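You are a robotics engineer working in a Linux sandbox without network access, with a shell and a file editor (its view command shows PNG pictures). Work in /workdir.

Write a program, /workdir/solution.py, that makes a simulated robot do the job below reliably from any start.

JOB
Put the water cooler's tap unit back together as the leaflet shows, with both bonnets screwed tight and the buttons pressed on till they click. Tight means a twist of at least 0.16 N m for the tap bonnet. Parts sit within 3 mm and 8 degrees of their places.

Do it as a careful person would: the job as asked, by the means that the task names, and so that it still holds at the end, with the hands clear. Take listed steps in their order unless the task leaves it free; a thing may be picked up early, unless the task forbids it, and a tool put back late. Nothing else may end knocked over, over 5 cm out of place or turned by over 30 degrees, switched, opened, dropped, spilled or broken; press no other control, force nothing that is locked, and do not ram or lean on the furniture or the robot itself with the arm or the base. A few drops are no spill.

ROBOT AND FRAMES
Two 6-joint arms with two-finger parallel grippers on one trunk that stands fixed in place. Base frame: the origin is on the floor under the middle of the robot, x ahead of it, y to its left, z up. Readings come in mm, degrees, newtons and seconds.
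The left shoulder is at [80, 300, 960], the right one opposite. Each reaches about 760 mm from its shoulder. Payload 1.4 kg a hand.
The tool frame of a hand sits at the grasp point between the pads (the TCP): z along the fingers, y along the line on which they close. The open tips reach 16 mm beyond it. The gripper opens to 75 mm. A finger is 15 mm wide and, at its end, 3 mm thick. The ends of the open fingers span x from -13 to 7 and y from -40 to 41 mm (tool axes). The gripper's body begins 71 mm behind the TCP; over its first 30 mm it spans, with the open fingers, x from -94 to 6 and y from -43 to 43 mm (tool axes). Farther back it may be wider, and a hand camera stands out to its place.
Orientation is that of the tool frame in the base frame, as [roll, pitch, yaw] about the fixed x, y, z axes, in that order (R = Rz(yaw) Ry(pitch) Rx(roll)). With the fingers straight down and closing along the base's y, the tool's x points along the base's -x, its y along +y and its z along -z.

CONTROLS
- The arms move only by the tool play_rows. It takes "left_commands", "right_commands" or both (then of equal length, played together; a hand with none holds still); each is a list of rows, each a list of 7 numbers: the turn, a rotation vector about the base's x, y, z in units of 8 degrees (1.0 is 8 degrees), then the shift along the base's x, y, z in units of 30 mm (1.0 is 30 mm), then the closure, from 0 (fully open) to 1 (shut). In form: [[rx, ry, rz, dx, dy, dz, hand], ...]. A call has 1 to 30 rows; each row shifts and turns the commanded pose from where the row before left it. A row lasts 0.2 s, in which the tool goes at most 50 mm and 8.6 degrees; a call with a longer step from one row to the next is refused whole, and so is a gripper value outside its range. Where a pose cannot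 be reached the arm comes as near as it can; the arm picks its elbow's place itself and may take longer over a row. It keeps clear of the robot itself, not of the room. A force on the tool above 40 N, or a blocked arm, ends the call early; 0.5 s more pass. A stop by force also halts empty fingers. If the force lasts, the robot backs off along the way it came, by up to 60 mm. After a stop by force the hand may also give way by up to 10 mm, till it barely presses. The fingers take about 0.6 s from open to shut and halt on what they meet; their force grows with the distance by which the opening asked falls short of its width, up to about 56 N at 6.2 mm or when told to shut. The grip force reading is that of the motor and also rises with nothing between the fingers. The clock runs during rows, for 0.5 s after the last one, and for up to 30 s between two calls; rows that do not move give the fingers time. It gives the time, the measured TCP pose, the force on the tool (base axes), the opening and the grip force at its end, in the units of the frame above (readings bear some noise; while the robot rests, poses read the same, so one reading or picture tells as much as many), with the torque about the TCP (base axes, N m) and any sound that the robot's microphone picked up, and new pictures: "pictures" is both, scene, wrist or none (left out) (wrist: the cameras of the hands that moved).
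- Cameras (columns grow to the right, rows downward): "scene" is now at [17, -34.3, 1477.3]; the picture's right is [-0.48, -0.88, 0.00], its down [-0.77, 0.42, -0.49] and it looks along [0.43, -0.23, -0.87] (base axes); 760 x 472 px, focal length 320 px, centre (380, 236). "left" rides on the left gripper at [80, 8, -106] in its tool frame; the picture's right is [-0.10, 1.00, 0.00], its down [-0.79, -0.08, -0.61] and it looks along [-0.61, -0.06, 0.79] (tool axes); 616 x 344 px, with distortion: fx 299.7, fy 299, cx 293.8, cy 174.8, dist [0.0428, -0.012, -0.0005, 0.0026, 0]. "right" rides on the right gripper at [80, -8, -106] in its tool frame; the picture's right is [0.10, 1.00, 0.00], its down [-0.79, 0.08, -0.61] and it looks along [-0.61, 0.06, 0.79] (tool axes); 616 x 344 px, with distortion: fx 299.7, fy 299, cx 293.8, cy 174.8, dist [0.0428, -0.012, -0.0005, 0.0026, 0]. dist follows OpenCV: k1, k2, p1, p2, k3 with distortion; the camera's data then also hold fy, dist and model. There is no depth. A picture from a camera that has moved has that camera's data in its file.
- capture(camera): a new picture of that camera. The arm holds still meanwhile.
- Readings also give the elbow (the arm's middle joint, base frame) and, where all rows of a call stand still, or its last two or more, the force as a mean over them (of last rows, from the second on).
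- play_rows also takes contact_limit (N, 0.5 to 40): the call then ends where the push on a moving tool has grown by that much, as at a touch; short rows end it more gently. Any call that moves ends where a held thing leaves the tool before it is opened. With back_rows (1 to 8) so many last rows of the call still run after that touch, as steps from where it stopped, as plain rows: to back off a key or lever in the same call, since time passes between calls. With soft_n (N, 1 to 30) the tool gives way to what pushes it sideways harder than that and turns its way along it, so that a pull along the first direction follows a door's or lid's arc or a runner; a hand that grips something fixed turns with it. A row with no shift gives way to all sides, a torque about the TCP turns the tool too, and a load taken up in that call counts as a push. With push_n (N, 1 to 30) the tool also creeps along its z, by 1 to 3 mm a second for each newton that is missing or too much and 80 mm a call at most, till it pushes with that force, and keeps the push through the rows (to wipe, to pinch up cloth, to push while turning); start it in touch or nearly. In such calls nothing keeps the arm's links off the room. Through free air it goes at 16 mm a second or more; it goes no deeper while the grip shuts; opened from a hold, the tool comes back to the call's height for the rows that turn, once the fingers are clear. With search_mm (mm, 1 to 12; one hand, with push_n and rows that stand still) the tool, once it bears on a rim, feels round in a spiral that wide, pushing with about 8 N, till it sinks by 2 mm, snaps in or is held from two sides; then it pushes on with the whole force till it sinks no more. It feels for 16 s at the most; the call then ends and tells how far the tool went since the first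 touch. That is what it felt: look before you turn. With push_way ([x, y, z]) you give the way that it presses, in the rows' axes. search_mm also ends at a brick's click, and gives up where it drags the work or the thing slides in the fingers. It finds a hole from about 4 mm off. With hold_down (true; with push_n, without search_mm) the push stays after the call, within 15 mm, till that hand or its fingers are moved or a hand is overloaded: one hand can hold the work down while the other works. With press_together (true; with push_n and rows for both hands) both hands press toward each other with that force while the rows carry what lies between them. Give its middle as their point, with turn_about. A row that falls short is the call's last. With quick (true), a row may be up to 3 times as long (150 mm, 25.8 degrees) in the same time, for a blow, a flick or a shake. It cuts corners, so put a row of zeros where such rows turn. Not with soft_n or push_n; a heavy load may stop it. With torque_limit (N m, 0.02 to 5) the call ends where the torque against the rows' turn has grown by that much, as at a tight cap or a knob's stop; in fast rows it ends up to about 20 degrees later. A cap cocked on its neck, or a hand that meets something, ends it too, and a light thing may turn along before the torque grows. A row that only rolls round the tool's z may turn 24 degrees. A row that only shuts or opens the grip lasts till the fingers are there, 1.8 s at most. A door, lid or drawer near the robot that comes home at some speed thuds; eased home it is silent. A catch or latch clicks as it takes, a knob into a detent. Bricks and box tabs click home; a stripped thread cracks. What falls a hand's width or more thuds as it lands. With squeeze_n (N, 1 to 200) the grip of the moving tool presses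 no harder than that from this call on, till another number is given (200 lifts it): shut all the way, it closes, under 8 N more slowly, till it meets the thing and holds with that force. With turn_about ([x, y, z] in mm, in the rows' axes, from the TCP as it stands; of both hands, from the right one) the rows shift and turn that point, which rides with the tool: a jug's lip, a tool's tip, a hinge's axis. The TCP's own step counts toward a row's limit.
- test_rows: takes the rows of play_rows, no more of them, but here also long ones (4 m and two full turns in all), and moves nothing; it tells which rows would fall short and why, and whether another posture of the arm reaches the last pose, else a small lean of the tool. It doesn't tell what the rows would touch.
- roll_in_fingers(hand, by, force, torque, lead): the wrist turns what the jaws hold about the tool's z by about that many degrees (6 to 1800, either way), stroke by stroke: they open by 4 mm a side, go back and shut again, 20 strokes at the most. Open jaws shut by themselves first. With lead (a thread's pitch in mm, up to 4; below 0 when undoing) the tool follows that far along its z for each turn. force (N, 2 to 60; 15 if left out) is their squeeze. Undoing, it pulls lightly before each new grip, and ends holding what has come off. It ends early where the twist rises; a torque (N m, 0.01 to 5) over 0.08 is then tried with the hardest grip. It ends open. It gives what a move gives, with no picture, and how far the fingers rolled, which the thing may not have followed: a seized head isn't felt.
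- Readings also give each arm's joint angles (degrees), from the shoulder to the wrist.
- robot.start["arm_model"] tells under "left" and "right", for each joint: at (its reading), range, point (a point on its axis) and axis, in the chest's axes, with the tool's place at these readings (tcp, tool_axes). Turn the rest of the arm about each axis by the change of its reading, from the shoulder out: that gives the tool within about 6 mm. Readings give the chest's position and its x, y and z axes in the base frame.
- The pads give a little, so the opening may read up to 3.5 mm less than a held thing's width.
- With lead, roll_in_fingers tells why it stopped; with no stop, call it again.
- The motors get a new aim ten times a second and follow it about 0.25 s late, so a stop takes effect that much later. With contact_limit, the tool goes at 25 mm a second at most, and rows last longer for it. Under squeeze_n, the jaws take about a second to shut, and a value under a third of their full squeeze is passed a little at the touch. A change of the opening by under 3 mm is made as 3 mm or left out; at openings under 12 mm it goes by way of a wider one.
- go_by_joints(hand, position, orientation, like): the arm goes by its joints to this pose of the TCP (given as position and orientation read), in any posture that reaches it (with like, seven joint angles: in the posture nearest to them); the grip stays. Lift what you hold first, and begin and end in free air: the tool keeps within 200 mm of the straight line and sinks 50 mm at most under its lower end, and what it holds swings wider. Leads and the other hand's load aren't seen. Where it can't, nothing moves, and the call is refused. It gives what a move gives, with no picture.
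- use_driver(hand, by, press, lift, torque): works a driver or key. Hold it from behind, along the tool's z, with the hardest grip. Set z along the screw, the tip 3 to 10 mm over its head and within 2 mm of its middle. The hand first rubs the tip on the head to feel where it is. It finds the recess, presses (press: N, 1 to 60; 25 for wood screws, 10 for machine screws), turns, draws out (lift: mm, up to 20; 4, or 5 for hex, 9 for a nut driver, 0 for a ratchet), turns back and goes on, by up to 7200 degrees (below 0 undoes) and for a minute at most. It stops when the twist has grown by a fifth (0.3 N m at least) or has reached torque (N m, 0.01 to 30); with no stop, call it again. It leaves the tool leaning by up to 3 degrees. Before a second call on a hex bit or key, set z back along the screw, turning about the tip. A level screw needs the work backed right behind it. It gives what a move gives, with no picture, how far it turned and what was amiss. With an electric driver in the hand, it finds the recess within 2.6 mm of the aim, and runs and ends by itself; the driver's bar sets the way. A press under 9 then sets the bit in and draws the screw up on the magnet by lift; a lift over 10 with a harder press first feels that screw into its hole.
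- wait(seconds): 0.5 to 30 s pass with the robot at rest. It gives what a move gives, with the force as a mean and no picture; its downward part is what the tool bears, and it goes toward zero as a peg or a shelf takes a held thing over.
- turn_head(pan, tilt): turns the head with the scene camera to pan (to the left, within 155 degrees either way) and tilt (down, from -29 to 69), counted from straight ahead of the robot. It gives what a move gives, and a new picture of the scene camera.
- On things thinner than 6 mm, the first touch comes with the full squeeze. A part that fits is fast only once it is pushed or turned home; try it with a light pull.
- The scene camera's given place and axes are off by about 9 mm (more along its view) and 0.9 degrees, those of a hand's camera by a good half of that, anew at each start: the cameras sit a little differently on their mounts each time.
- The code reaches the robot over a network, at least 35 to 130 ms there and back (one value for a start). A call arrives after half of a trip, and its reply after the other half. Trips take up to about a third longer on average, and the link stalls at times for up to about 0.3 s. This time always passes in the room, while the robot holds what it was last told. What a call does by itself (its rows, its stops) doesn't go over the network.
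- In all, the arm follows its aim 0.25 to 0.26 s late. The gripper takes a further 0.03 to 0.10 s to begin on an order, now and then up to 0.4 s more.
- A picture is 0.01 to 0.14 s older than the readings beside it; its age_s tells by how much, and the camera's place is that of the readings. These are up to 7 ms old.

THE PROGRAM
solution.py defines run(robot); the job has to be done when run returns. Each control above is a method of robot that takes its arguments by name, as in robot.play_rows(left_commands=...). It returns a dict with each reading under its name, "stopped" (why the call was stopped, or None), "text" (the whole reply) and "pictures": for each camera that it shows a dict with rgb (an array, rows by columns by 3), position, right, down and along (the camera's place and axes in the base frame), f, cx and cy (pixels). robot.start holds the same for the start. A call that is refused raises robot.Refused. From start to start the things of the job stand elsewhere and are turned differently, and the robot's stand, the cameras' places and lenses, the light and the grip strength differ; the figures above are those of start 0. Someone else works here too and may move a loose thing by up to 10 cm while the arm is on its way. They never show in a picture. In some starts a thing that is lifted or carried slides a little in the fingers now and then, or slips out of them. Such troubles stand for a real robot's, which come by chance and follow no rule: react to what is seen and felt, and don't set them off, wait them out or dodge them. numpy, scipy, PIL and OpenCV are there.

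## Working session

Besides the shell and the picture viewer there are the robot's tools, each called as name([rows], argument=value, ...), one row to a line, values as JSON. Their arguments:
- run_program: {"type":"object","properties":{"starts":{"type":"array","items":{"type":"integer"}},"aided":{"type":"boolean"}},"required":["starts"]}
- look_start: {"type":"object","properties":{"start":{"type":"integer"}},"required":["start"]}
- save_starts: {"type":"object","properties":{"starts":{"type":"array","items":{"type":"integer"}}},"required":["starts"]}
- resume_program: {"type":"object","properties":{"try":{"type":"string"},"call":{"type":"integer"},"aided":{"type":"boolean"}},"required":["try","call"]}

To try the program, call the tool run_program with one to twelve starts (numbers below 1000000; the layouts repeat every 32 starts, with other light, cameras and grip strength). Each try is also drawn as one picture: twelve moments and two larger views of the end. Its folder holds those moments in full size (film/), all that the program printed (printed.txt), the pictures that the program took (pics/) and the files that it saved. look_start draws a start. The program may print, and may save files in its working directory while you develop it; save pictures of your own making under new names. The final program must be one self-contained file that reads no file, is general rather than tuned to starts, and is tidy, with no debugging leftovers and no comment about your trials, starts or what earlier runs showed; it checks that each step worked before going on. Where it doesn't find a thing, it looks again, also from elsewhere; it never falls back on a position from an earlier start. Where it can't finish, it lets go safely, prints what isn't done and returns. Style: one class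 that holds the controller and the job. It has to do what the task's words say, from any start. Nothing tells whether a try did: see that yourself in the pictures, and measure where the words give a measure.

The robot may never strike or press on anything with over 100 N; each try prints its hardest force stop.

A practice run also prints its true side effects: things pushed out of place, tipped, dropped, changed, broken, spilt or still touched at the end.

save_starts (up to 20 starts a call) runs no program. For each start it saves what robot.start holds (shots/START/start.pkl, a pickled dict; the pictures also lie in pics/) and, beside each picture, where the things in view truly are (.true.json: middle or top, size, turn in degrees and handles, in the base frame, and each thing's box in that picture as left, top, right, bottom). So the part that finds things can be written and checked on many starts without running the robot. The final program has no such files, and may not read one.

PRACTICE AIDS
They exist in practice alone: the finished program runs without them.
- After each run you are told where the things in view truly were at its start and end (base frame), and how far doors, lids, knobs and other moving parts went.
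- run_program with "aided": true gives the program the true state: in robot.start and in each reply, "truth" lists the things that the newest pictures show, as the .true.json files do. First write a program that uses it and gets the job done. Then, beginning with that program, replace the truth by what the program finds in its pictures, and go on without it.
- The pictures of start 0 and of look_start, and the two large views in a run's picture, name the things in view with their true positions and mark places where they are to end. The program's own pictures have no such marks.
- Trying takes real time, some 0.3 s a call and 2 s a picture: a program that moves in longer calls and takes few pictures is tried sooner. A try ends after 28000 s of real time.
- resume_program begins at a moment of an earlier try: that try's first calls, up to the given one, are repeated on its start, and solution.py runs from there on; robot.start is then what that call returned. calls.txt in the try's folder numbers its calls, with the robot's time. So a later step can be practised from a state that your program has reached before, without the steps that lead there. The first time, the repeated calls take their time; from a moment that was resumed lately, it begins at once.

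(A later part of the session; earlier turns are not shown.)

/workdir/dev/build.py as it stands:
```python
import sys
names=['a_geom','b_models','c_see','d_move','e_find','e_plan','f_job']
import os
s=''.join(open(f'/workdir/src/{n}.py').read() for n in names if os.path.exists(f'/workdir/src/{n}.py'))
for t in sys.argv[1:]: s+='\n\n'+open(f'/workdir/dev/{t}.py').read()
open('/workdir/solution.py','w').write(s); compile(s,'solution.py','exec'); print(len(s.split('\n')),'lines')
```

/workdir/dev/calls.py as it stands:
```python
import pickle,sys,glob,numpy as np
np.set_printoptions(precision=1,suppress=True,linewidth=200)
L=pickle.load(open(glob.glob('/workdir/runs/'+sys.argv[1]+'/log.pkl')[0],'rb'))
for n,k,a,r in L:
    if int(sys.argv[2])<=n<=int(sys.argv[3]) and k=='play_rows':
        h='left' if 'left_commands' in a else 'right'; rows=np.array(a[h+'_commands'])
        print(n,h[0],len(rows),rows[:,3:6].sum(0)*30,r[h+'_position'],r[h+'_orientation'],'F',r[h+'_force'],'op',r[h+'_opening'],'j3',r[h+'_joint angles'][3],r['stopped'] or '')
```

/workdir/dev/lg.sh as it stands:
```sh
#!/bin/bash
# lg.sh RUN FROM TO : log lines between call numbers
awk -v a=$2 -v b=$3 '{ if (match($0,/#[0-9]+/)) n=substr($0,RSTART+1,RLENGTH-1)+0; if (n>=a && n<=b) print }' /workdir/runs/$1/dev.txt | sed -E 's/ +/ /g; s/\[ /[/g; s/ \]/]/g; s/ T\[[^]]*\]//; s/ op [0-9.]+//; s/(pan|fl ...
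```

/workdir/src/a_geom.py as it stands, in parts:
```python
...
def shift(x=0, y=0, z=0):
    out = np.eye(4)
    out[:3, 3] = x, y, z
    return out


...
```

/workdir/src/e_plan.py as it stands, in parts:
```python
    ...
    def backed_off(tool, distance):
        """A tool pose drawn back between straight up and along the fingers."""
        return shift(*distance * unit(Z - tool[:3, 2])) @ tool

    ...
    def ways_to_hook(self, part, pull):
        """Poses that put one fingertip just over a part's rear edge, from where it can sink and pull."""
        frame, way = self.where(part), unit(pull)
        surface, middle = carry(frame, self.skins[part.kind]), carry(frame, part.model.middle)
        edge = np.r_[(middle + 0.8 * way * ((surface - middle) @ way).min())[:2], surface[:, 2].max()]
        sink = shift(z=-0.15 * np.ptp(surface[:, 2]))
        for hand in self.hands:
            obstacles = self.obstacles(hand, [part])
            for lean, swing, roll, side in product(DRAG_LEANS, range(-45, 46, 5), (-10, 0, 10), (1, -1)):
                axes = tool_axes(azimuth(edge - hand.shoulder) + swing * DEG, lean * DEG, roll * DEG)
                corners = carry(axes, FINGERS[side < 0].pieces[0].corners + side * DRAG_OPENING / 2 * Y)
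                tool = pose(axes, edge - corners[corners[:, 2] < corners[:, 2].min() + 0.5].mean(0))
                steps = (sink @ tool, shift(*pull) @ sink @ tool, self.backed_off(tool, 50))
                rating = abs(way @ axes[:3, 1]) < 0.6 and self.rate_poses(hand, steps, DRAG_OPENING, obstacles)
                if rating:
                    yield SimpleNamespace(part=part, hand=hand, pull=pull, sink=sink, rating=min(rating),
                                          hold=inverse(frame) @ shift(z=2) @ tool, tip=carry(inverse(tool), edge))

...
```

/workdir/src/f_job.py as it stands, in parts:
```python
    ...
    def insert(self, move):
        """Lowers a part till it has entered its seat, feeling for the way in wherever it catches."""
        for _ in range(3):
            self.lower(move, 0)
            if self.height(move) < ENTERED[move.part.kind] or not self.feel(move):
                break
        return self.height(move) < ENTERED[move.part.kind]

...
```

resume_program(try="029_start36", call=36, aided=true)

```text
start 36: the program ran to its end; ended at 217 s after 56 calls; force stops 0; side effects: none; picture: runs/030_start36/film.png
truly, at the start (base frame, mm): tap seal middle [478.0, 256.0, 751.0], turned -165.0 degrees; tap plunger middle [594.0, 126.0, 766.0], turned -175.0 degrees; tap seal middle [477.0, -241.0, 751.0], turned -98.0 degrees; tap plunger middle [372.0, -50.0, 766.0], turned -142.0 degrees; tap spring middle [557.0, -337.0, 748.0], turned 134.0 degrees; drip pan middle [428.0, 107.0, 752.0], turned 63.0 degrees; drip float middle [508.0, -363.0, 752.0], turned -90.0 degrees; drip grille middle [435.0, -125.0, 755.0], turned -90.0 degrees; tap bonnet middle [561.0, 210.0, 757.0], turned 167.0 degrees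; blue tap button middle [752.0, 217.0, 748.0], turned 32.0 degrees; tap bonnet middle [604.0, -180.0, 757.0], turned -79.0 degrees; grey tap button middle [700.0, -254.0, 748.0], turned -9.0 degrees; cup tube middle [458.0, -515.0, 805.0], turned -90.0 degrees; cup tube middle [602.0, -515.0, 805.0], turned -90.0 degrees; yellow plug middle [439.0, 477.0, 745.0], turned -90.0 degrees; cooler tap unit middle [610.0, -20.0, 829.0], turned -90.0 degrees
truly, at the end (base frame, mm): tap seal middle [478.0, 256.0, 751.0], turned -165.0 degrees; tap plunger middle [594.0, 126.0, 766.0], turned -175.0 degrees; tap spring middle [678.0, 302.0, 748.0], turned -112.0 degrees; tap seal middle [477.0, -241.0, 751.0], turned -98.0 degrees; tap plunger middle [372.0, -50.0, 766.0], turned -142.0 degrees; tap spring middle [557.0, -337.0, 748.0], turned 134.0 degrees; drip pan middle [428.0, 107.0, 752.0], turned 63.0 degrees; drip float middle [508.0, -363.0, 752.0], turned -90.0 degrees; drip grille middle [435.0, -125.0, 755.0], turned -90.0 degrees; tap bonnet middle [561.0, 210.0, 757.0], turned 167.0 degrees; blue tap button middle [727.0, 245.0, 748.0], turned 23.0 degrees; tap bonnet middle [604.0, -180.0, 757.0], turned -79.0 degrees; grey tap button middle [664.0, -254.0, 748.0], turned -11.0 degrees; cup tube middle [458.0, -515.0, 805.0], turned -90.0 degrees; yellow lead middle [318.0, 525.0, 743.0]; yellow plug middle [439.0, 477.0, 745.0], turned -90.0 degrees
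calls 92 cpu 17
```

```bash
cd /workdir && export OMP_NUM_THREADS=1 OPENBLAS_NUM_THREADS=1 && python3 - <<'E'
import sys; sys.path.insert(0,'dev'); from ed import *
sub('e_plan','steps = (sink @ tool, shift(*pull) @ sink @ tool, self.backed_off(tool, 50))','steps = [shift(*share * pull) @ sink @ tool for share in (0, 0.3, 0.6, 1)] + [self.backed_off(tool, 50)]')
E
rm -rf runs/02[0-5]*/v*.pkl runs/01*/v*.pkl; python3 dev/build.py x_dev x_run
```

```text
2126 lines
```

run_program(starts=[68,71,64,74,66], aided=true)

```text
start 68: the program ran to its end; ended at 787 s after 673 calls; force stops 0; side effects: none; picture: runs/031_start68/film.png
truly, at the start (base frame, mm): tap seal middle [478.0, 256.0, 751.0], turned -165.0 degrees; tap plunger middle [594.0, 126.0, 766.0], turned -175.0 degrees; tap seal middle [477.0, -241.0, 751.0], turned -98.0 degrees; tap plunger middle [372.0, -50.0, 766.0], turned -142.0 degrees; tap spring middle [557.0, -337.0, 748.0], turned 134.0 degrees; drip pan middle [428.0, 107.0, 752.0], turned 63.0 degrees; drip float middle [508.0, -363.0, 752.0], turned -90.0 degrees; drip grille middle [435.0, -125.0, 755.0], turned -90.0 degrees; tap bonnet middle [561.0, 210.0, 757.0], turned 167.0 degrees; blue tap button middle [752.0, 217.0, 748.0], turned 32.0 degrees; tap bonnet middle [604.0, -180.0, 757.0], turned -79.0 degrees; grey tap button middle [700.0, -254.0, 748.0], turned -9.0 degrees; cup tube middle [458.0, -515.0, 805.0], turned -90.0 degrees; cup tube middle [602.0, -515.0, 805.0], turned -90.0 degrees; cooler tap unit middle [610.0, -20.0, 829.0], turned -90.0 degrees
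truly, at the end (base frame, mm): tap seal middle [478.0, 256.0, 751.0], turned -165.0 degrees; tap plunger middle [594.0, 126.0, 766.0], turned -175.0 degrees; tap seal middle [477.0, -241.0, 751.0], turned -98.0 degrees; tap plunger middle [372.0, -50.0, 766.0], turned -142.0 degrees; tap spring middle [557.0, -337.0, 748.0], turned 134.0 degrees; drip pan middle [592.0, -19.0, 764.0], turned 90.0 degrees; drip float middle [592.0, -19.0, 768.0], turned -81.0 degrees; drip grille middle [472.0, -111.0, 750.0], turned -86.0 degrees; tap bonnet middle [561.0, 210.0, 757.0], turned 167.0 degrees; blue tap button middle [752.0, 217.0, 748.0], turned 32.0 degrees; tap bonnet middle [604.0, -180.0, 757.0], turned -79.0 degrees; grey tap button middle [700.0, -254.0, 748.0], turned -9.0 degrees; cup tube middle [458.0, -515.0, 805.0], turned -90.0 degrees; yellow lead middle [318.0, 525.0, 743.0]; yellow plug middle [439.0, 477.0, 745.0], turned -90.0 degrees; yellow plug middle [439.0, 573.0, 745.0], turned -90.0 degrees
grille: the grille did not go home; trying again
grille: the grille did not go home; trying again
grille: the grille slipped out; trying again
grille: found no way to grasp the grille and seat it; trying again
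grille: found no way to grasp the grille and seat it; trying again
grille: found no way to grasp the grille and seat it; trying again
grille: found no way to grasp the grille and seat it; trying again
grille: found no way to grasp the grille and seat it; trying again
grille: found no way to grasp the grille and seat it; trying again
grille: found no way to grasp the grille and seat it; trying again
Not done: grille, seal, seal, plunger, plunger, spring, spring, bonnet, bonnet, blue button, grey button
calls 673 cpu 98

start 71: the program ran to its end; ended at 379 s after 289 calls; force stops 0; side effects: ct pan is still touched; picture: runs/031_start71/film.png
truly, at the start (base frame, mm): tap seal middle [282.0, 137.0, 751.0], turned -93.0 degrees; tap plunger middle [284.0, 66.0, 766.0], turned -11.0 degrees; tap spring middle [308.0, 2.0, 748.0], turned 158.0 degrees; tap seal middle [258.0, -328.0, 751.0], turned 96.0 degrees; tap plunger middle [472.0, -152.0, 766.0], turned 60.0 degrees; tap spring middle [380.0, -349.0, 748.0], turned 129.0 degrees; drip pan middle [208.0, 64.0, 752.0], turned -85.0 degrees; drip float middle [306.0, -385.0, 752.0], turned 165.0 degrees; drip grille middle [236.0, -125.0, 755.0], turned -87.0 degrees; tap bonnet middle [390.0, 302.0, 757.0], turned -164.0 degrees; blue tap button middle [314.0, 239.0, 748.0], turned -27.0 degrees; tap bonnet middle [526.0, -268.0, 757.0], turned -66.0 degrees; grey tap button middle [424.0, -277.0, 748.0], turned 78.0 degrees; cooler tap unit middle [410.0, -20.0, 829.0], turned -90.0 degrees; tap unit leaflet middle [594.0, -20.0, 973.0], turned -90.0 degrees
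truly, at the end (base frame, mm): tap seal middle [282.0, 137.0, 751.0], turned -93.0 degrees; tap plunger middle [284.0, 66.0, 766.0], turned -11.0 degrees; tap spring middle [308.0, 2.0, 748.0], turned 158.0 degrees; tap seal middle [258.0, -328.0, 751.0], turned 96.0 degrees; tap plunger middle [472.0, -152.0, 766.0], turned 60.0 degrees; tap spring middle [380.0, -349.0, 748.0], turned 129.0 degrees; drip pan middle [385.0, -56.0, 839.0], turned -91.0 degrees; drip float middle [306.0, -385.0, 752.0], turned 165.0 degrees; drip grille middle [236.0, -125.0, 755.0], turned -87.0 degrees; tap bonnet middle [390.0, 302.0, 757.0], turned -164.0 degrees; blue tap button middle [314.0, 239.0, 748.0], turned -27.0 degrees; tap bonnet middle [526.0, -268.0, 757.0], turned -66.0 degrees; cooler tap unit middle [410.0, -20.0, 829.0], turned -90.0 degrees; tap unit leaflet middle [594.0, -20.0, 973.0], turned -90.0 degrees; cup tube middle [402.0, -515.0, 805.0], turned -90.0 degrees; cup tube middle [258.0, -515.0, 805.0], turned -90.0 degrees
pan: the pan did not go home; trying again
pan: found no place to lay the pan down; trying again
pan: found no place to lay the pan down; trying again
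pan: found no place to lay the pan down; trying again
pan: found no place to lay the pan down; trying again
pan: found no place to lay the pan down; trying again
pan: found no place to lay the pan down; trying again
pan: found no place to lay the pan down; trying again
pan: found no place to lay the pan down; trying again
Not done: pan, float, grille, seal, seal, plunger, plunger, spring, spring, bonnet, bonnet, blue button, grey button
At the end: found no place to lay the pan down
calls 289 cpu 53

start 64: the program ran to its end; ended at 832 s after 475 calls; force stops 0; side effects: none; picture: runs/031_start64/film.png
truly, at the start (base frame, mm): tap seal middle [565.0, 106.0, 751.0], turned -132.0 degrees; tap plunger middle [505.0, 157.0, 766.0], turned -169.0 degrees; tap spring middle [456.0, 158.0, 748.0], turned -100.0 degrees; tap seal middle [406.0, -385.0, 751.0], turned 129.0 degrees; tap plunger middle [372.0, -343.0, 766.0], turned 73.0 degrees; tap spring middle [500.0, -284.0, 748.0], turned -3.0 degrees; drip pan middle [452.0, 33.0, 752.0], turned 54.0 degrees; drip float middle [507.0, -236.0, 752.0], turned 45.0 degrees; drip grille middle [435.0, -225.0, 755.0], turned -90.0 degrees; tap bonnet middle [652.0, 32.0, 757.0], turned -96.0 degrees; blue tap button middle [605.0, 199.0, 748.0], turned -157.0 degrees; tap bonnet middle [651.0, -333.0, 757.0], turned -178.0 degrees; grey tap button middle [530.0, -377.0, 748.0], turned 10.0 degrees; yellow lead middle [318.0, 425.0, 743.0]; yellow plug middle [439.0, 377.0, 745.0], turned -90.0 degrees; cup tube middle [458.0, -615.0, 805.0], turned -90.0 degrees
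truly, at the end (base frame, mm): tap seal middle [594.0, -172.0, 917.0], turned -170.0 degrees; tap plunger middle [361.0, 543.0, 747.0], turned 122.0 degrees; tap spring middle [456.0, 158.0, 748.0], turned -100.0 degrees; tap plunger middle [593.0, -67.0, 943.0], turned 113.0 degrees; tap spring middle [500.0, -284.0, 748.0], turned -3.0 degrees; drip pan middle [592.0, -120.0, 764.0], turned 90.0 degrees; drip grille middle [592.0, -119.0, 775.0], turned 90.0 degrees; tap bonnet middle [652.0, 32.0, 757.0], turned -96.0 degrees; blue tap button middle [605.0, 199.0, 748.0], turned -157.0 degrees; tap bonnet middle [651.0, -333.0, 757.0], turned -178.0 degrees; grey tap button middle [530.0, -377.0, 748.0], turned 10.0 degrees; yellow lead middle [318.0, 425.0, 743.0]; cup tube middle [458.0, -615.0, 805.0], turned -90.0 degrees; yellow plug middle [439.0, 473.0, 745.0], turned -90.0 degrees; green plug middle [436.0, 537.0, 745.0], turned -90.0 degrees; yellow plug middle [439.0, 377.0, 745.0], turned -90.0 degrees
plunger: the plunger slipped out; trying again
plunger: the fingers missed the plunger; trying again
plunger: the plunger has moved; trying again
plunger: found no way to grasp the plunger and seat it; trying again
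plunger: found no way to grasp the plunger and seat it; trying again
plunger: found no way to grasp the plunger and seat it; trying again
plunger: found no way to grasp the plunger and seat it; trying again
plunger: found no way to grasp the plunger and seat it; trying again
plunger: found no way to grasp the plunger and seat it; trying again
plunger: found no way to grasp the plunger and seat it; trying again
Not done: plunger, spring, spring, bonnet, bonnet, blue button, grey button
calls 475 cpu 110

start 74: the program ran to its end; ended at 906 s after 684 calls; force stops 0; side effects: ct grille is still touched; ct base is still touched; picture: runs/031_start74/film.png
truly, at the start (base frame, mm): tap seal middle [310.0, 221.0, 751.0], turned 165.0 degrees; tap plunger middle [504.0, 214.0, 766.0], turned 139.0 degrees; tap spring middle [366.0, -206.0, 748.0], turned 85.0 degrees; tap seal middle [341.0, -369.0, 751.0], turned -155.0 degrees; tap plunger middle [402.0, -209.0, 766.0], turned -92.0 degrees; tap spring middle [468.0, -263.0, 748.0], turned 135.0 degrees; drip pan middle [247.0, 64.0, 752.0], turned 88.0 degrees; drip float middle [368.0, -164.0, 752.0], turned 80.0 degrees; drip grille middle [229.0, -125.0, 755.0], turned -90.0 degrees; tap bonnet middle [236.0, 237.0, 757.0], turned -80.0 degrees; blue tap button middle [397.0, 232.0, 748.0], turned 26.0 degrees; tap bonnet middle [211.0, -354.0, 757.0], turned 16.0 degrees; cooler tap unit middle [410.0, -20.0, 829.0], turned -90.0 degrees; tap unit leaflet middle [594.0, -20.0, 973.0], turned -90.0 degrees; yellow plug middle [239.0, 477.0, 745.0], turned -90.0 degrees
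truly, at the end (base frame, mm): tap seal middle [310.0, 221.0, 751.0], turned 165.0 degrees; tap plunger middle [504.0, 214.0, 766.0], turned 139.0 degrees; drip pan middle [355.0, -91.0, 764.0], turned 134.0 degrees; drip grille middle [349.0, -99.0, 857.0], turned -47.0 degrees; tap bonnet middle [236.0, 237.0, 757.0], turned -80.0 degrees; blue tap button middle [397.0, 232.0, 748.0], turned 26.0 degrees; tap bonnet middle [211.0, -354.0, 757.0], turned 16.0 degrees; grey tap button middle [173.0, 79.0, 748.0], turned -60.0 degrees; cooler tap unit middle [367.0, -78.0, 829.0], turned -46.0 degrees; tap unit leaflet middle [594.0, -20.0, 973.0], turned -90.0 degrees; yellow plug middle [239.0, 477.0, 745.0], turned -90.0 degrees; yellow plug middle [239.0, 573.0, 745.0], turned -90.0 degrees; green plug middle [237.0, 637.0, 745.0], turned -90.0 degrees; yellow lead middle [118.0, 525.0, 743.0]
grille: the grille did not go home; trying again
grille: the way with the grille is blocked; trying again
grille: the way with the grille is blocked; trying again
grille: the way with the grille is blocked; trying again
grille: the way with the grille is blocked; trying again
grille: the way with the grille is blocked; trying again
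grille: the way with the grille is blocked; trying again
grille: the way with the grille is blocked; trying again
grille: the way with the grille is blocked; trying again
grille: the way with the grille is blocked; trying again
Not done: grille, seal, seal, plunger, plunger, spring, spring, bonnet, bonnet, blue button, grey button
At the end: the way with the grille is blocked
calls 684 cpu 142

start 66: the program ran to its end; ended at 2275 s after 1639 calls; force stops 0; side effects: none; picture: runs/031_start66/film.png
truly, at the start (base frame, mm): tap seal middle [563.0, 225.0, 751.0], turned -115.0 degrees; tap plunger middle [455.0, 214.0, 766.0], turned 39.0 degrees; tap spring middle [548.0, 261.0, 748.0], turned -129.0 degrees; tap seal middle [529.0, -298.0, 751.0], turned -132.0 degrees; tap plunger middle [611.0, -180.0, 766.0], turned 13.0 degrees; tap spring middle [671.0, -195.0, 748.0], turned -25.0 degrees; drip pan middle [467.0, 82.0, 752.0], turned -92.0 degrees; drip float middle [555.0, -214.0, 752.0], turned -118.0 degrees; drip grille middle [434.0, -125.0, 755.0], turned -86.0 degrees; tap bonnet middle [667.0, 125.0, 757.0], turned 71.0 degrees; blue tap button middle [629.0, 303.0, 748.0], turned -158.0 degrees; tap bonnet middle [607.0, -285.0, 757.0], turned -44.0 degrees; grey tap button middle [472.0, -294.0, 748.0], turned 118.0 degrees; yellow lead middle [318.0, 525.0, 743.0]; cup tube middle [458.0, -515.0, 805.0], turned -90.0 degrees; yellow plug middle [439.0, 477.0, 745.0], turned -90.0 degrees
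truly, at the end (base frame, mm): tap plunger middle [587.0, 29.0, 943.0], turned 30.0 degrees; tap plunger middle [591.0, -75.0, 943.0], turned 26.0 degrees; drip pan middle [589.0, -23.0, 764.0], turned -87.0 degrees; drip grille middle [589.0, -23.0, 775.0], turned -87.0 degrees; tap bonnet middle [591.0, -75.0, 932.0], turned 126.0 degrees; blue tap button middle [587.0, 29.0, 970.0], turned 177.0 degrees; tap bonnet middle [587.0, 29.0, 932.0], turned 89.0 degrees; grey tap button middle [591.0, -75.0, 970.0], turned 140.0 degrees; cup tube middle [458.0, -515.0, 805.0], turned -90.0 degrees; yellow lead middle [318.0, 525.0, 743.0]; yellow plug middle [439.0, 477.0, 745.0], turned -90.0 degrees; yellow plug middle [439.0, 573.0, 745.0], turned -90.0 degrees; green plug middle [436.0, 637.0, 745.0], turned -90.0 degrees; cup tube middle [602.0, -515.0, 805.0], turned -90.0 degrees; top plate middle [445.0, -800.0, 761.0], turned -90.0 degrees
spring: the spring has moved; trying again
spring: the spring has moved; trying again
The tap unit is assembled.
calls 1639 cpu 155
```

```bash
cd /workdir; ls runs | tail -6; grep -E "PLAN|TROUB|HOME|CHECK" runs/031_start68/dev.txt | sed -E 's/ +/ /g; s/pan@unit/P/' | cut -c1-150 | head -40
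```

```text
030_start36
031_start64
031_start66
031_start68
031_start71
031_start74
 CHECKPOINT pan0 call 0 t 0.0 cpu 1
 PLAN pan 0 left grasp 7 lean 45 rating 19.8 to [-0.8 -0. 19. ] [-0.2 0. 1. ] 1s
 HOME pan behind [0.1 0.7] above [1.2 1.3] 
 CHECKPOINT float0 call 97 t 185.5 cpu 31
 PLAN float 0 right grasp 6 lean 48 rating 18.5 to [-0.1 0. 17.9] [-0.2 -0. 1. ] 1s
 HOME float behind [0.3 0.6] above [0.5 0.5] P [-1.2 0.7 12. ] ax[0. 0.] y-0.3 d[-0.3 0. -0.2] t0
 CHECKPOINT grille0 call 151 t 266.8 cpu 39
 PLAN grille 0 right grasp 30 lean -20 rating 14.2 to [-1.2 0. 38.8] [-0.3 0. 1. ] 1s
 NOTHOME grille behind [1.9 0.9] above [3.9 2.4] P [-1.3 0.7 12. ] ax[0. 0.] y-0.3 d[-1.1 -0.3 -0.3] t0
 NOTHOME grille behind [ 0.6 -0.1] above [4.8 3.6] P [-1.3 0.7 12. ] ax[0. 0.] y-0.3 d[-1.2 -0.2 -0.3] t0
 NOTHOME grille behind [1.7 0.3] above [3.7 2.8] P [-1.3 0.7 12. ] ax[0. 0.] y-0.3 d[-1.6 0.2 -0.3] t0
 NOTHOME grille behind [-0.3 -1. ] above [3.1 5. ] P [-1.3 0.7 12. ] ax[0. 0.] y-0.3 d[-1.6 -0.6 -0.3] t0
 TROUBLE #375 the grille did not go home
 PLAN grille 0 right grasp 30 lean -20 rating 14.1 to [-1.2 0. 38.8] [-0.3 0. 1. ] 1s
 NOTHOME grille behind [1.5 0.5] above [3.8 3.7] P [-1.4 0.7 12. ] ax[0. 0.] y-0.3 d[-1.5 -0.2 -0.3] t0
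 NOTHOME grille behind [0.6 0.5] above [3.6 5.8] P [-1.4 0.7 12. ] ax[0. 0.] y-0.3 d[-1.5 -0.3 -0.3] t0
 NOTHOME grille behind [ 1.6 -0.4] above [4.7 4. ] P [-1.4 0.7 12. ] ax[0. 0.] y-0.3 d[-2.5 0. -0.3] t0
 NOTHOME grille behind [-1.5 -2.2] above [6.6 4.6] P [-1.4 0.7 12. ] ax[0. 0.] y-0.3 d[-1.6 -0.2 -0.3] t0
 TROUBLE #657 the grille did not go home
 TROUBLE #661 the grille slipped out
 TROUBLE #673 found no way to grasp the grille and seat it
 TROUBLE #673 found no way to grasp the grille and seat it
 TROUBLE #673 found no way to grasp the grille and seat it
 TROUBLE #673 found no way to grasp the grille and seat it
 TROUBLE #673 found no way to grasp the grille and seat it
 TROUBLE #673 found no way to grasp the grille and seat it
 TROUBLE #673 found no way to grasp the grille and seat it
```

```bash
cd /workdir && bash dev/lg.sh 031_start71 30 175 140 | grep -v locate | head -75
```

```text
 > take #38
 #42 L un71 un77 pa60 pa58 @mat [-186. 82.7 0.] ax[0. 0.] y4.5 d[-1. -1.4 -0.2] t0
 #44 L un84 pa39 pa46 @mat [-185.6 83. -0.] ax[0. 0.] y4.5 d[-0.7 -1.1 -0.3] t0
 #46 L un57 un59 pa69 @mat [-185.2 83.1 -0.] ax[0. 0.] y4.5 d[-0.3 -1. -0.3] t0
 settle 1 [-0.8 -0.1 -0.4 0.2 0. 0.7] 
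 #51 L un78 pa70 @left [-184. 74.1 42.8] ax[0.6 1.6] y-175.0 d[0.1 -0.8 0.6] t0
 > lay_down #51
 #55 L un99 pa69 @left [-140.7 336. 37.5] ax[0.3 1.3] y-179.6 d[0.2 -0.9 -2.7] t1
 #57 L un99 pa67 @left [-140.4 339.2 10.4] ax[0.1 -0.1] y180.0 d[-0.5 -2. -1.8] t1
 settle 1 [-0.3 -0.6 -0.1 1.9 -0.1 0.5] 
 nudge #59 [-0.3 -0.5 -0.1 0.7 0.4 -0.4] h -0.1 F[-0.6 0.3 0.5]
 #62 L un99 pa82 @mat [-139.2 339.7 0.] ax[0. 0.] y-179.5 d[-0.3 -0.4 -0.2] t0
 PLAN pan 0 right grasp 26 lean 52 rating 18.3 to [-0.8 0. 19.] [-0.2 0. 1.] 1s
 > take #64
 #68 R un99 pa47 pa63 @mat [-138.5 342. -0.] ax[0. 0.] y-179.9 d[0.6 2. -0.3] t0
 #70 R un99 pa50 pa66 @mat [-138.1 343.9 -0.1] ax[0. 0.] y-179.8 d[0.9 3.8 -0.4] t0
 #72 R un95 pa66 @mat [-138.4 344.4 -0.1] ax[0. 0.] y-179.8 d[0.5 4.3 -0.4] t0
 settle 3 [-0.7 -0.1 0.1 0.3 0.7 -0.6] 
 #79 R un99 pa60 @right [-141. 323.2 24.7] ax[0.9 2.8] y0.1 d[1.2 3.7 -0.5] t3
 > mate #79
 #83 R un79 pa79 @right [2.9 -1. 48.] ax[-14.3 0.7] y-0.8 d[1. 4.2 -0.6] t14
 #88 L un83 pa54 R un71 un73 pa83 @right [0.3 -1.7 30.] ax[-13.8 0.2] y-0.3 d[0.5 4.5 -0.6] t14
 settle 3 [-0.2 0.2 -0. 0.3 0.2 0.5] 
 #93 L un85 pa65 R un58 un71 pa82 @right [2.4 -1.3 27.9] ax[-14. 0.] y-0.2 d[0.5 2.9 -0.7] t14
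 settle 2 [-0.4 -0.5 0.2 0.4 0.2 0.1] 
 #97 L un86 pa58 R un76 pa79 @right [1.5 -0.1 28.3] ax[-13.5 -0.1] y-0.5 d[0.7 2.9 -0.3] t14
 settle 2 [-0.2 -0.2 0.2 0. 0.4 0.1] 
 #101 L un86 pa54 R un75 un74 pa82 @right [2.2 0.6 28.5] ax[-13.9 -0.] y-0.4 d[0.4 3.5 -0.1] t14
 settle 7 [0.1 0.2 -0.3 0.5 0.5 1.1] 
 #110 L un83 pa54 R un73 un73 pa78 @right [1.9 -0. 27.6] ax[-14.2 0.3] y0.1 d[-0.1 3. -0.] t14
 settle 5 [0.1 -0. 0. -0.3 0.4 -0.6] 
 nudge #116 [0.1 0.7 0.1 -2.9 0. -1.6] h 6.7 F[-0.2 -0.5 0.1]
 nudge #117 [-0.3 0.4 -0.1 -1.4 -1. -2.3] h 4.6 F[-0.7 1. -0.8]
 nudge #118 [-0.4 0.3 -0.1 -1.9 -1.5 -3.9] h 3.9 F[-0.5 0.7 0.3]
 nudge #119 [-0.7 0. -0.1 -1.7 -2.3 -2.6] h 2.0 F[-1.2 0. 0.3]
 nudge #120 [-0.5 0.2 -0.1 -1.8 -2. -2.9] h 1.9 F[0.2 0.1 -0.9]
 nudge #121 [-0.5 0.2 -0.1 -2. -1.9 -3.9] h 1.9 F[0.3 1.4 -1.7]
 > tuck #122
 settle 2 [-0.2 -0.8 -0.1 -1.3 -0.7 -0.9] FAIL
 #126 L un82 pa54 R un76 pa78 @right [-0.2 1.3 23.6] ax[-13.2 0.] y-0.1 d[0.1 4.4 0.] t13
 settle 1 [0.1 -1.5 -0.3 0.5 -0.6 -1.1] 
 #129 L un81 pa52 R un76 pa76 @right [-3.5 0.3 24.6] ax[-12.4 0.4] y-0.0 d[-0.1 4.5 0.1] t12
 NOTHOME pan behind [-2.7 -3.] above [5.8 6.9] 
 #132 L un82 pa55 R un82 pa81 @right [0. 1.4 33.5] ax[-12.8 0.2] y-0.4 d[0.3 4.6 -0.] t13
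 settle 8 [0.4 -0.6 0.1 -0.1 0.8 -0.1] FAIL
 #142 L un84 pa57 R un75 pa80 @right [1.6 0.2 29.2] ax[-13.4 0.5] y-0.0 d[0.7 3.4 -0.4] t14
 #144 L un83 pa54 R un72 un71 pa81 @right [1.6 0.3 29.2] ax[-13.5 0.5] y-0.0 d[0.7 4.5 -0.4] t14
 settle 3 [0.6 -0.4 -0. 0.4 0.3 -0.3] 
 nudge #148 [0.6 -0.5 -0.1 0.5 0.1 0.3] h 4.5 F[-0.6 0.5 -0.5]
 nudge #149 [0.2 0.2 -0.3 -2.2 -1.6 -3.8] h 3.8 F[-0.4 0.3 -0.5]
 nudge #150 [-0.2 -0.1 -0.4 -1.8 -3. -3.6] h 2.9 F[-0.4 0.2 0.5]
 nudge #151 [-0. 0. -0.2 -2.4 -2.4 -3.7] h 2.7 F[-0.4 0.4 -0.9]
 nudge #152 [-0.1 0. -0.3 -2.4 -2.5 -4.6] h 2.8 F[0.5 2.2 -1.]
 > feel #152
 nudge #153 [1.2 -1. 0.2 -0.2 1.5 1.2] h 1.6 F[0. 0.6 1.7]
 nudge #154 [1.2 -0.7 -0. 0.1 0.2 0.1] h 1.4 F[-0.4 0. 3.2]
 nudge #155 [1.2 -0.8 -0.1 -0.8 1.2 -0.2] h 1.7 F[-0.2 -0.5 2.9]
 nudge #156 [0.9 -0.9 0.2 -0.7 2.1 0.1] h 1.6 F[-2.5 -0.8 6.2]
 nudge #157 [1.1 -0.4 -0.5 1.5 -0.3 -0.1] h 1.7 F[-0.3 -1.3 3.9]
 nudge #158 [2.2 -0.7 -0. 0.7 0.8 0.2] h 1.5 F[0.7 0.6 0.6]
 nudge #159 [1.7 -1.4 -0.1 1.3 0.9 0.9] h 0.6 F[-0.5 -1. 2.5]
 nudge #160 [0.8 -1.2 -0.2 0.3 0.8 -1.2] h 1.8 F[-2. -1. 4.8]
 nudge #161 [0.2 -1.8 -0.2 2.1 -0. 1.6] h 0.2 F[0.8 2.1 0.1]
 > tuck #162
 settle 2 [0.3 -2.4 -0.2 -0.2 -0.6 -0.7] FAIL
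 #166 L un81 pa55 R un71 un77 pa76 @right [-0.9 2.4 21.9] ax[-11.7 0.5] y0.1 d[0.6 4.7 -0.6] t12
 NOTHOME pan behind [-0.4 -0.3] above [3.2 4.7] 
 #169 L un84 pa59 R un70 un80 pa69 @right [2.2 3.3 32.4] ax[-12.2 1.1] y-0.1 d[0.6 4.7 -1.1] t12
 settle 8 [0.4 -2.1 0. -0.9 -0.5 -0.5] FAIL
```

```bash
cd /workdir; grep -E "PLAN|TROUB|HOME|CHECK|!#" runs/031_start74/dev.txt | sed -E 's/ +/ /g; s/pan@unit/P/' | cut -c1-140 | head -24; echo; grep -E "PLAN|TROUB|HOME|CHECK|!#|confirm|hunt" runs/031_start64/dev.txt | sed -E 's/ +/ /g; s/pan@unit/P/' | cut -c1-150 | head -44
```

```text
 CHECKPOINT pan0 call 0 t 0.0 cpu 1
 PLAN pan 0 right grasp 58 lean 0 rating 18.4 to [-0.8 0. 19. ] [-0.2 0. 1. ] 1s
 NOTHOME pan behind [-0.2 1.2] above [2.2 1. ] 
 HOME pan behind [-0.3 -0. ] above [2.1 3.3] 
 CHECKPOINT float0 call 261 t 475.4 cpu 65
 PLAN float 0 left grasp 7 lean 53 rating 17.8 to [-0.1 0. 17.9] [-0.2 -0. 1. ] 1s
 HOME float behind [-0.9 -1.1] above [0.9 0.9] P [-0.2 -0.6 12. ] ax[0. 0.] y-0.1 d[ 1.1 -1.5 -0.2] t0
 CHECKPOINT grille0 call 334 t 570.2 cpu 75
 PLAN grille 0 right grasp 31 lean 0 rating 17.2 to [-0.8 0. 37.1] [-0.2 -0. 1. ] 3s
 NOTHOME grille behind [ 0.4 -1.7] above [3.5 4.8] P [-0.1 -0.5 12. ] ax[0. 0.] y-0.1 d[ 1.9 1. -0.2] t0
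 NOTHOME grille behind [ 3.5 -1.4] above [5.2 4.3] P [-0.1 -0.5 12.1] ax[0. 0.] y-0.1 d[ 0.9 -0.7 -0.2] t0
 NOTHOME grille behind [ 2.2 -0.2] above [2.6 3.6] P [-0.1 -0.5 12.1] ax[0. 0.] y-0.1 d[ 1.1 -0.9 -0.2] t0
 NOTHOME grille behind [ 2.6 -0.7] above [6.2 4.1] P [-0.1 -0.5 12.1] ax[0. 0.] y-0.1 d[ 0.6 0.8 -0.2] t0
 TROUBLE #680 the grille did not go home
 TROUBLE #683 the way with the grille is blocked
 TROUBLE #684 the way with the grille is blocked
 TROUBLE #684 the way with the grille is blocked
 TROUBLE #684 the way with the grille is blocked
 TROUBLE #684 the way with the grille is blocked
 TROUBLE #684 the way with the grille is blocked
 TROUBLE #684 the way with the grille is blocked
 TROUBLE #684 the way with the grille is blocked
 TROUBLE #684 the way with the grille is blocked
 TROUBLE #684 the way with the grille is blocked

 CHECKPOINT pan0 call 0 t 0.0 cpu 1
 confirm True ['0.82', '0.82', '0.81', '0.54', '0.53', '0.40'] bonnet@mat [ 35. -213.9 17.4] ax[57.3 2. ] y2.0 d[ 0.1 -0.9 0.4] t90
 confirm True ['0.77', '0.76', '0.75', '0.50', '0.48', '0.48'] bonnet@mat [ 57.9 128.7 17.4] ax[ 4.7 57.1] y85.3 d[ 0.9 -1.3 0.4] t90
 PLAN pan 0 left grasp 7 lean 45 rating 19.5 to [-0.8 -0. 19. ] [-0.2 -0. 1. ] 1s
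 HOME pan behind [ 0.3 -0.1] above [0.4 0. ] 
 CHECKPOINT float0 call 78 t 167.7 cpu 26
 PLAN float 0 right grasp 6 lean 48 rating 18.8 to [-0.1 -0. 17.9] [-0.2 -0. 1. ] 1s
 HOME float behind [-0.3 -0.7] above [0.4 0.4] P [-0.2 -0.8 12.2] ax[0. 0.] y0.1 d[-0.2 -1.5 -0.1] t0
 CHECKPOINT grille0 call 122 t 247.5 cpu 33
 PLAN grille 0 right grasp 30 lean -20 rating 17.3 to [-1.2 0. 38.8] [-0.3 0. 1. ] 1s
 NOTHOME grille behind [-1.2 -1.4] above [2.1 5.3] P [-0.1 -0.7 12.2] ax[0. 0.] y0.1 d[ 0.8 -1.5 -0.1] t0
 HOME grille behind [-0.3 -1. ] above [-0.1 3.7] P [-0.1 -0.7 12.2] ax[0. 0.] y0.1 d[ 0.9 -1.3 -0.1] t0
 CHECKPOINT seal1 call 266 t 408.8 cpu 46
 PLAN seal 1 right grasp 5 lean 42 rating 22.4 to [ -0. 52.1 166. ] [0. 0. 1.] 1s
 HOME seal behind [0.4 0.3] above [0.3 0.3] 
 CHECKPOINT seal-1 call 307 t 485.0 cpu 50
 PLAN seal -1 right grasp 5 lean 42 rating 22.2 to [ 0. -52.1 166. ] [0. 0. 1.] 0s
 HOME seal behind [0.4 0.5] above [2. 2.1] 
 CHECKPOINT plunger1 call 359 t 567.0 cpu 55
 PLAN plunger 1 right grasp 5 lean 42 rating 24.0 to [ 0. 52.1 177. ] [0. 0. 1.] 1s
 HOME plunger behind [-0.3 -0.1] above [0.5 0.5] 
 CHECKPOINT plunger-1 call 402 t 644.7 cpu 60
 PLAN plunger -1 right grasp 6 lean 48 rating 23.7 to [ 0. -52.1 177. ] [0. 0. 1.] 1s
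 !#425 heard: thud | stopped in row 9 (right hand): the held thing left the tool; the commanded pose is now the measured one
 TROUBLE #426 the plunger slipped out
 > hunt #426
 confirm True ['0.94', '0.94', '0.92', '0.91', '0.55', '0.43'] plunger@mat [-63.3 248.7 10.6] ax[ -7. -56.3] y82.9 d[ 0.3 -0.3 -0.1] t98
 PLAN plunger None left grasp 16 lean -115 rating 14.5 to [-161.5 138.5 10.6] [-0.7 -0.7 -0.1] 5s
 TROUBLE #454 the fingers missed the plunger
 PLAN plunger None left grasp 15 lean -90 rating 11.0 to [-161.5 101.5 10.6] [-0.7 0.7 -0.1] 5s
 TROUBLE #461 the plunger has moved
 > hunt #461
 !#465 heard: thud
 confirm True ['0.79', '0.69', '0.48', '0.45', '0.40', '0.39'] plunger@mat [ 75.3 -218. 10.5] ax[ 8. -56.2] y98.1 d[ 79. -298. -196.1] t0
 TROUBLE #475 found no way to grasp the plunger and seat it
 TROUBLE #475 found no way to grasp the plunger and seat it
 TROUBLE #475 found no way to grasp the plunger and seat it
 TROUBLE #475 found no way to grasp the plunger and seat it
 TROUBLE #475 found no way to grasp the plunger and seat it
 TROUBLE #475 found no way to grasp the plunger and seat it
 TROUBLE #475 found no way to grasp the plunger and seat it
```

View /workdir/runs/031_start74/film.png

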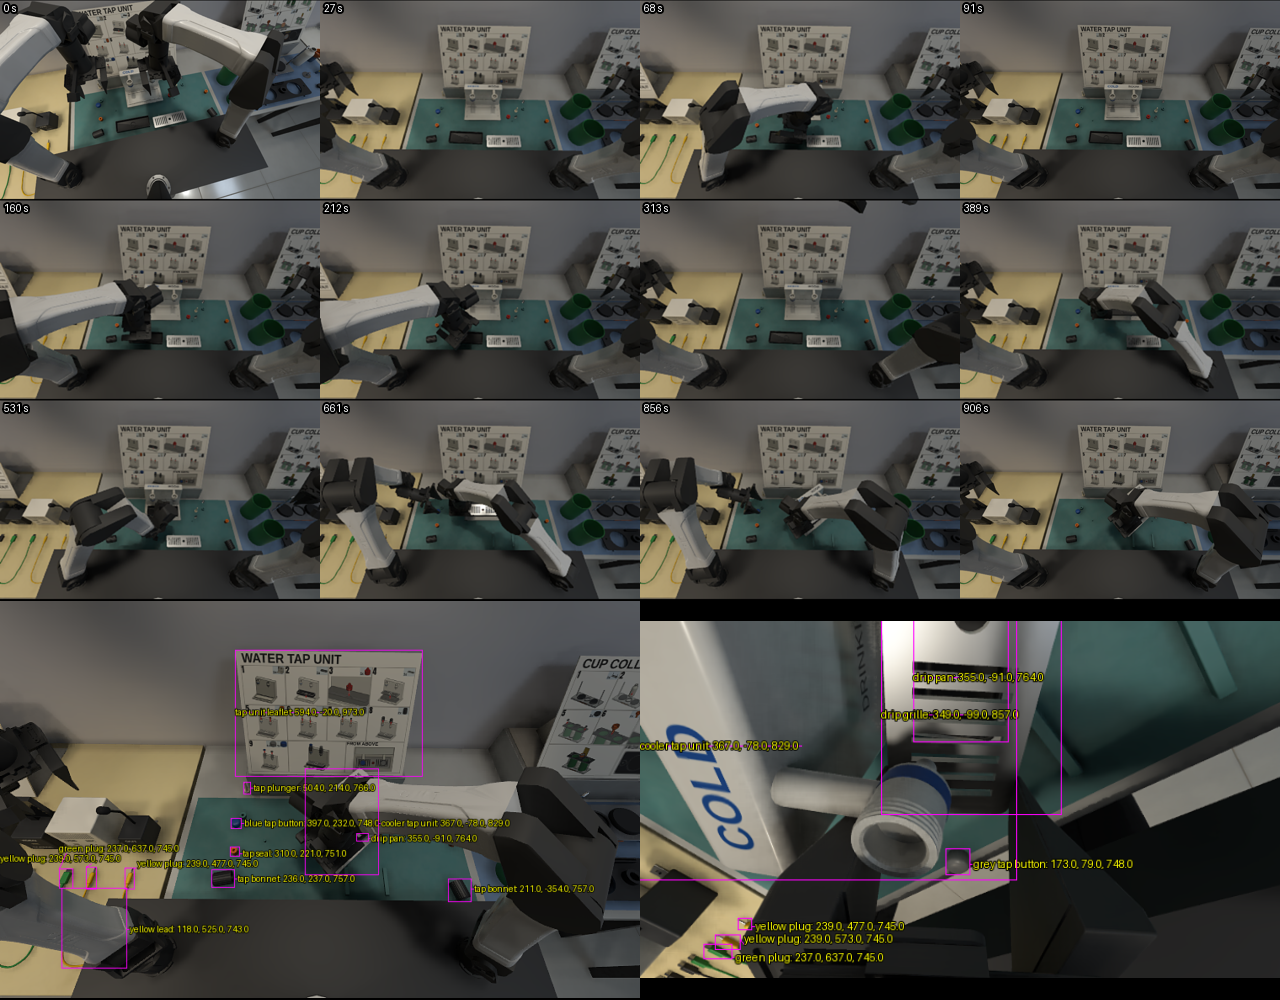

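```bash
cd /workdir && export OMP_NUM_THREADS=1 OPENBLAS_NUM_THREADS=1 && python3 dev/calls.py 031_start74 676 684; bash dev/lg.sh 031_start74 674 684 150 | head -12; echo; bash dev/lg.sh 031_start64 416 466 140 | grep -v locate;  python3 dev/calls.py 031_start64 452 465; rm -f /tmp/a.png; ls runs/031_start64 | grep -E "o04[4-6]" | tr '\n' ' '
```

```text
676 r 2 [-7.9 -6.   4.3] [305.5, -30.1, 808.7] [-166.5, 0.7, -48.8] F [0.9, 3.7, -4.2] op 57.1 j3 120.4 
677 r 2 [-1.1 -6.3 -2.9] [303.9, -31.8, 808.6] [-167.1, 0.4, -49.0] F [-1.0, 4.8, -5.0] op 57.1 j3 120.2 
680 r 1 [ 2.6  5.5 13.8] [301.5, -31.1, 812.3] [-167.4, 1.1, -48.4] F [-2.5, 4.5, -6.3] op 57.1 j3 120.1 
681 r 6 [-2.6  2.9 28.4] [297.8, -33.8, 843.2] [-168.1, 1.2, -48.0] F [-2.7, 2.4, -3.0] op 57.1 j3 117.6 
682 l 30 [ 15.9 191.9 180.6] [406.9, 400.1, 994.4] [-173.8, 30.6, 158.9] F [0.0, 0.0, -0.5] op 75.0 j3 92.6 
683 l 11 [-116.3   92.6   41.7] [295.5, 494.1, 1036.1] [-179.5, 16.6, -139.0] F [-0.1, -0.6, -1.3] op 75.0 j3 88.4 
684 r 6 [-4.4 -4.  31.6] [301.1, -41.6, 878.4] [-168.3, -0.2, -48.7] F [-0.1, 0.2, -1.8] op 57.1 j3 114.0 
 #675 L un56 un83 gr99 R un87 gr98 @right [-3. -2.8 41.2] ax[-11.3 1.2] y-2.3 d[0.2 0.1 0.6] t11
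 settle 2 [-0.5 -0.5 -0.3 -2. -2.6 -2.2] FAIL
 #679 L un55 un82 gr00 R un82 gr95 @right [0.2 2.5 42.2] ax[-13.9 -0.4] y-1.4 d[-0. 0.3 -0.4] t14
 NOTHOME grille behind [2.6 -0.7] above [6.2 4.1] @unit [-0.1 -0.5 12.1] ax[0. 0.] y-0.1 d[0.6 0.8 -0.2] t0
 TROUBLE #680 the grille did not go home
 > lay_down #681
 travel right False [382.6 -280.9 799.7] 4s
 TROUBLE #683 the way with the grille is blocked
 > lay_down #684
 travel right False [382.6 -280.9 799.7] 4s
 TROUBLE #684 the way with the grille is blocked
 > lay_down #684

 #424 R un99 pl91 @right [-97.3 268.9 41.7] ax[0.7 0.7] y39.3 d[-1. -1. 0.2] t0
 > mate #424
 !#425 heard: thud | stopped in row 9 (right hand): the held thing left the tool; the commanded pose is now the measured one
 travel right False [584.4 -174.8 997.4] 0s
 TROUBLE #426 the plunger slipped out
 > hunt #426
 confirm True ['0.94', '0.94', '0.92', '0.91', '0.55', '0.43'] @mat [-63.3 248.7 10.6] ax[-7. -56.3] y82.9 d[0.3 -0.3 -0.1] t98
 PLAN plunger None left grasp 16 lean -115 rating 14.5 to [-161.5 138.5 10.6] [-0.7 -0.7 -0.1] 5s
 > take #440
 #444 L un99 pl93 @mat [-63.7 248.4 10.6] ax[-6.9 -56.3] y83.0 d[0.1 -0.6 -0.1] t98
 settle 1 [0.3 0.3 0.3 -0.2 -0.6 1.1] 
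 #447 L un99 pl96 @mat [-63.8 248.2 10.6] ax[-6.8 -56.3] y83.1 d[0. -0.8 -0.1] t98
 settle 1 [0.3 0. -0.2 -0.7 -0.4 -1.1] 
 #450 L un99 pl77 @mat [-64.5 248. 10.6] ax[-6.7 -56.3] y83.2 d[0.3 -1.1 -0.1] t98
 settle 1 [0.8 -0.4 0.4 0.3 -0.5 -0.1] 
 TROUBLE #454 the fingers missed the plunger
 PLAN plunger None left grasp 15 lean -90 rating 11.0 to [-161.5 101.5 10.6] [-0.7 0.7 -0.1] 5s
 > take #457
 #461 L un99 pl19 pl49 UNSEEN @mat [-64.5 248. 10.6] ax[-6.7 -56.3] y83.2 d[-3.6 3.9 -78.1] t125
 TROUBLE #461 the plunger has moved
 > hunt #461
 !#465 heard: thud
 confirm True ['0.79', '0.69', '0.48', '0.45', '0.40', '0.39'] @mat [75.3 -218. 10.5] ax[8. -56.2] y98.1 d[79. -298. -196.1] t0
452 l 2 [0. 0. 0.] [528.1, 98.5, 758.3] [-179.8, -18.1, -93.9] F [-0.3, 0.5, 1.2] op 15.7 j3 66.8 
453 l 2 [0. 0. 0.] [528.1, 98.5, 758.3] [-179.8, -18.1, -93.9] F [-0.3, 0.0, 0.6] op 15.7 j3 66.8 
454 l 2 [0. 0. 0.] [529.0, 97.7, 758.1] [-179.7, -18.2, -94.0] F [-1.0, -0.3, 1.6] op 16.8 j3 66.1 
455 l 8 [ 7.7 11.3 54.1] [528.4, 108.0, 796.7] [179.5, -18.0, -93.1] F [-0.1, -0.4, 0.2] op 16.8 j3 65.0 
456 l 30 [-179.9  360.6  227.8] [357.8, 467.9, 1033.2] [-173.3, 17.3, -134.2] F [0.0, 1.1, 0.7] op 16.8 j3 82.9 
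457 l 6 [-61.9  25.9   1.8] [295.6, 494.3, 1034.9] [-179.7, 16.0, -139.8] F [1.5, 0.5, 1.0] op 16.8 j3 88.0 
458 l 2 [0. 0. 0.] [294.9, 494.0, 1034.9] [-179.7, 16.0, -139.7] F [1.1, 0.1, 0.9] op 16.8 j3 88.2 
459 l 30 [ 264.5 -279.1 -101.6] [553.4, 217.0, 939.0] [-167.3, 7.6, -98.9] F [-0.9, 0.1, -0.5] op 16.8 j3 57.2 
460 l 11 [ -27.3 -127.9 -105.4] [530.6, 89.2, 837.1] [-176.8, 7.7, -93.2] F [0.1, 0.7, 0.3] op 16.8 j3 47.2 
462 l 30 [-157.   340.3  195.2] [372.2, 427.1, 1021.4] [-175.6, 11.5, -126.8] F [0.7, -0.1, 0.0] op 16.8 j3 80.8 
463 l 10 [-77.4  68.   13.3] [294.5, 495.7, 1035.4] [-178.9, 16.2, -139.4] F [1.0, 1.1, 0.9] op 16.8 j3 88.0 
465 l 2 [0. 0. 0.] [294.1, 495.7, 1035.3] [-178.9, 16.4, -139.3] F [-0.2, 0.0, 0.5] op 74.6 j3 88.4 
o0444.jpg o0447.jpg o0450.jpg o0461.jpg o0464.jpg o0467.jpg o0469.jpg 
```

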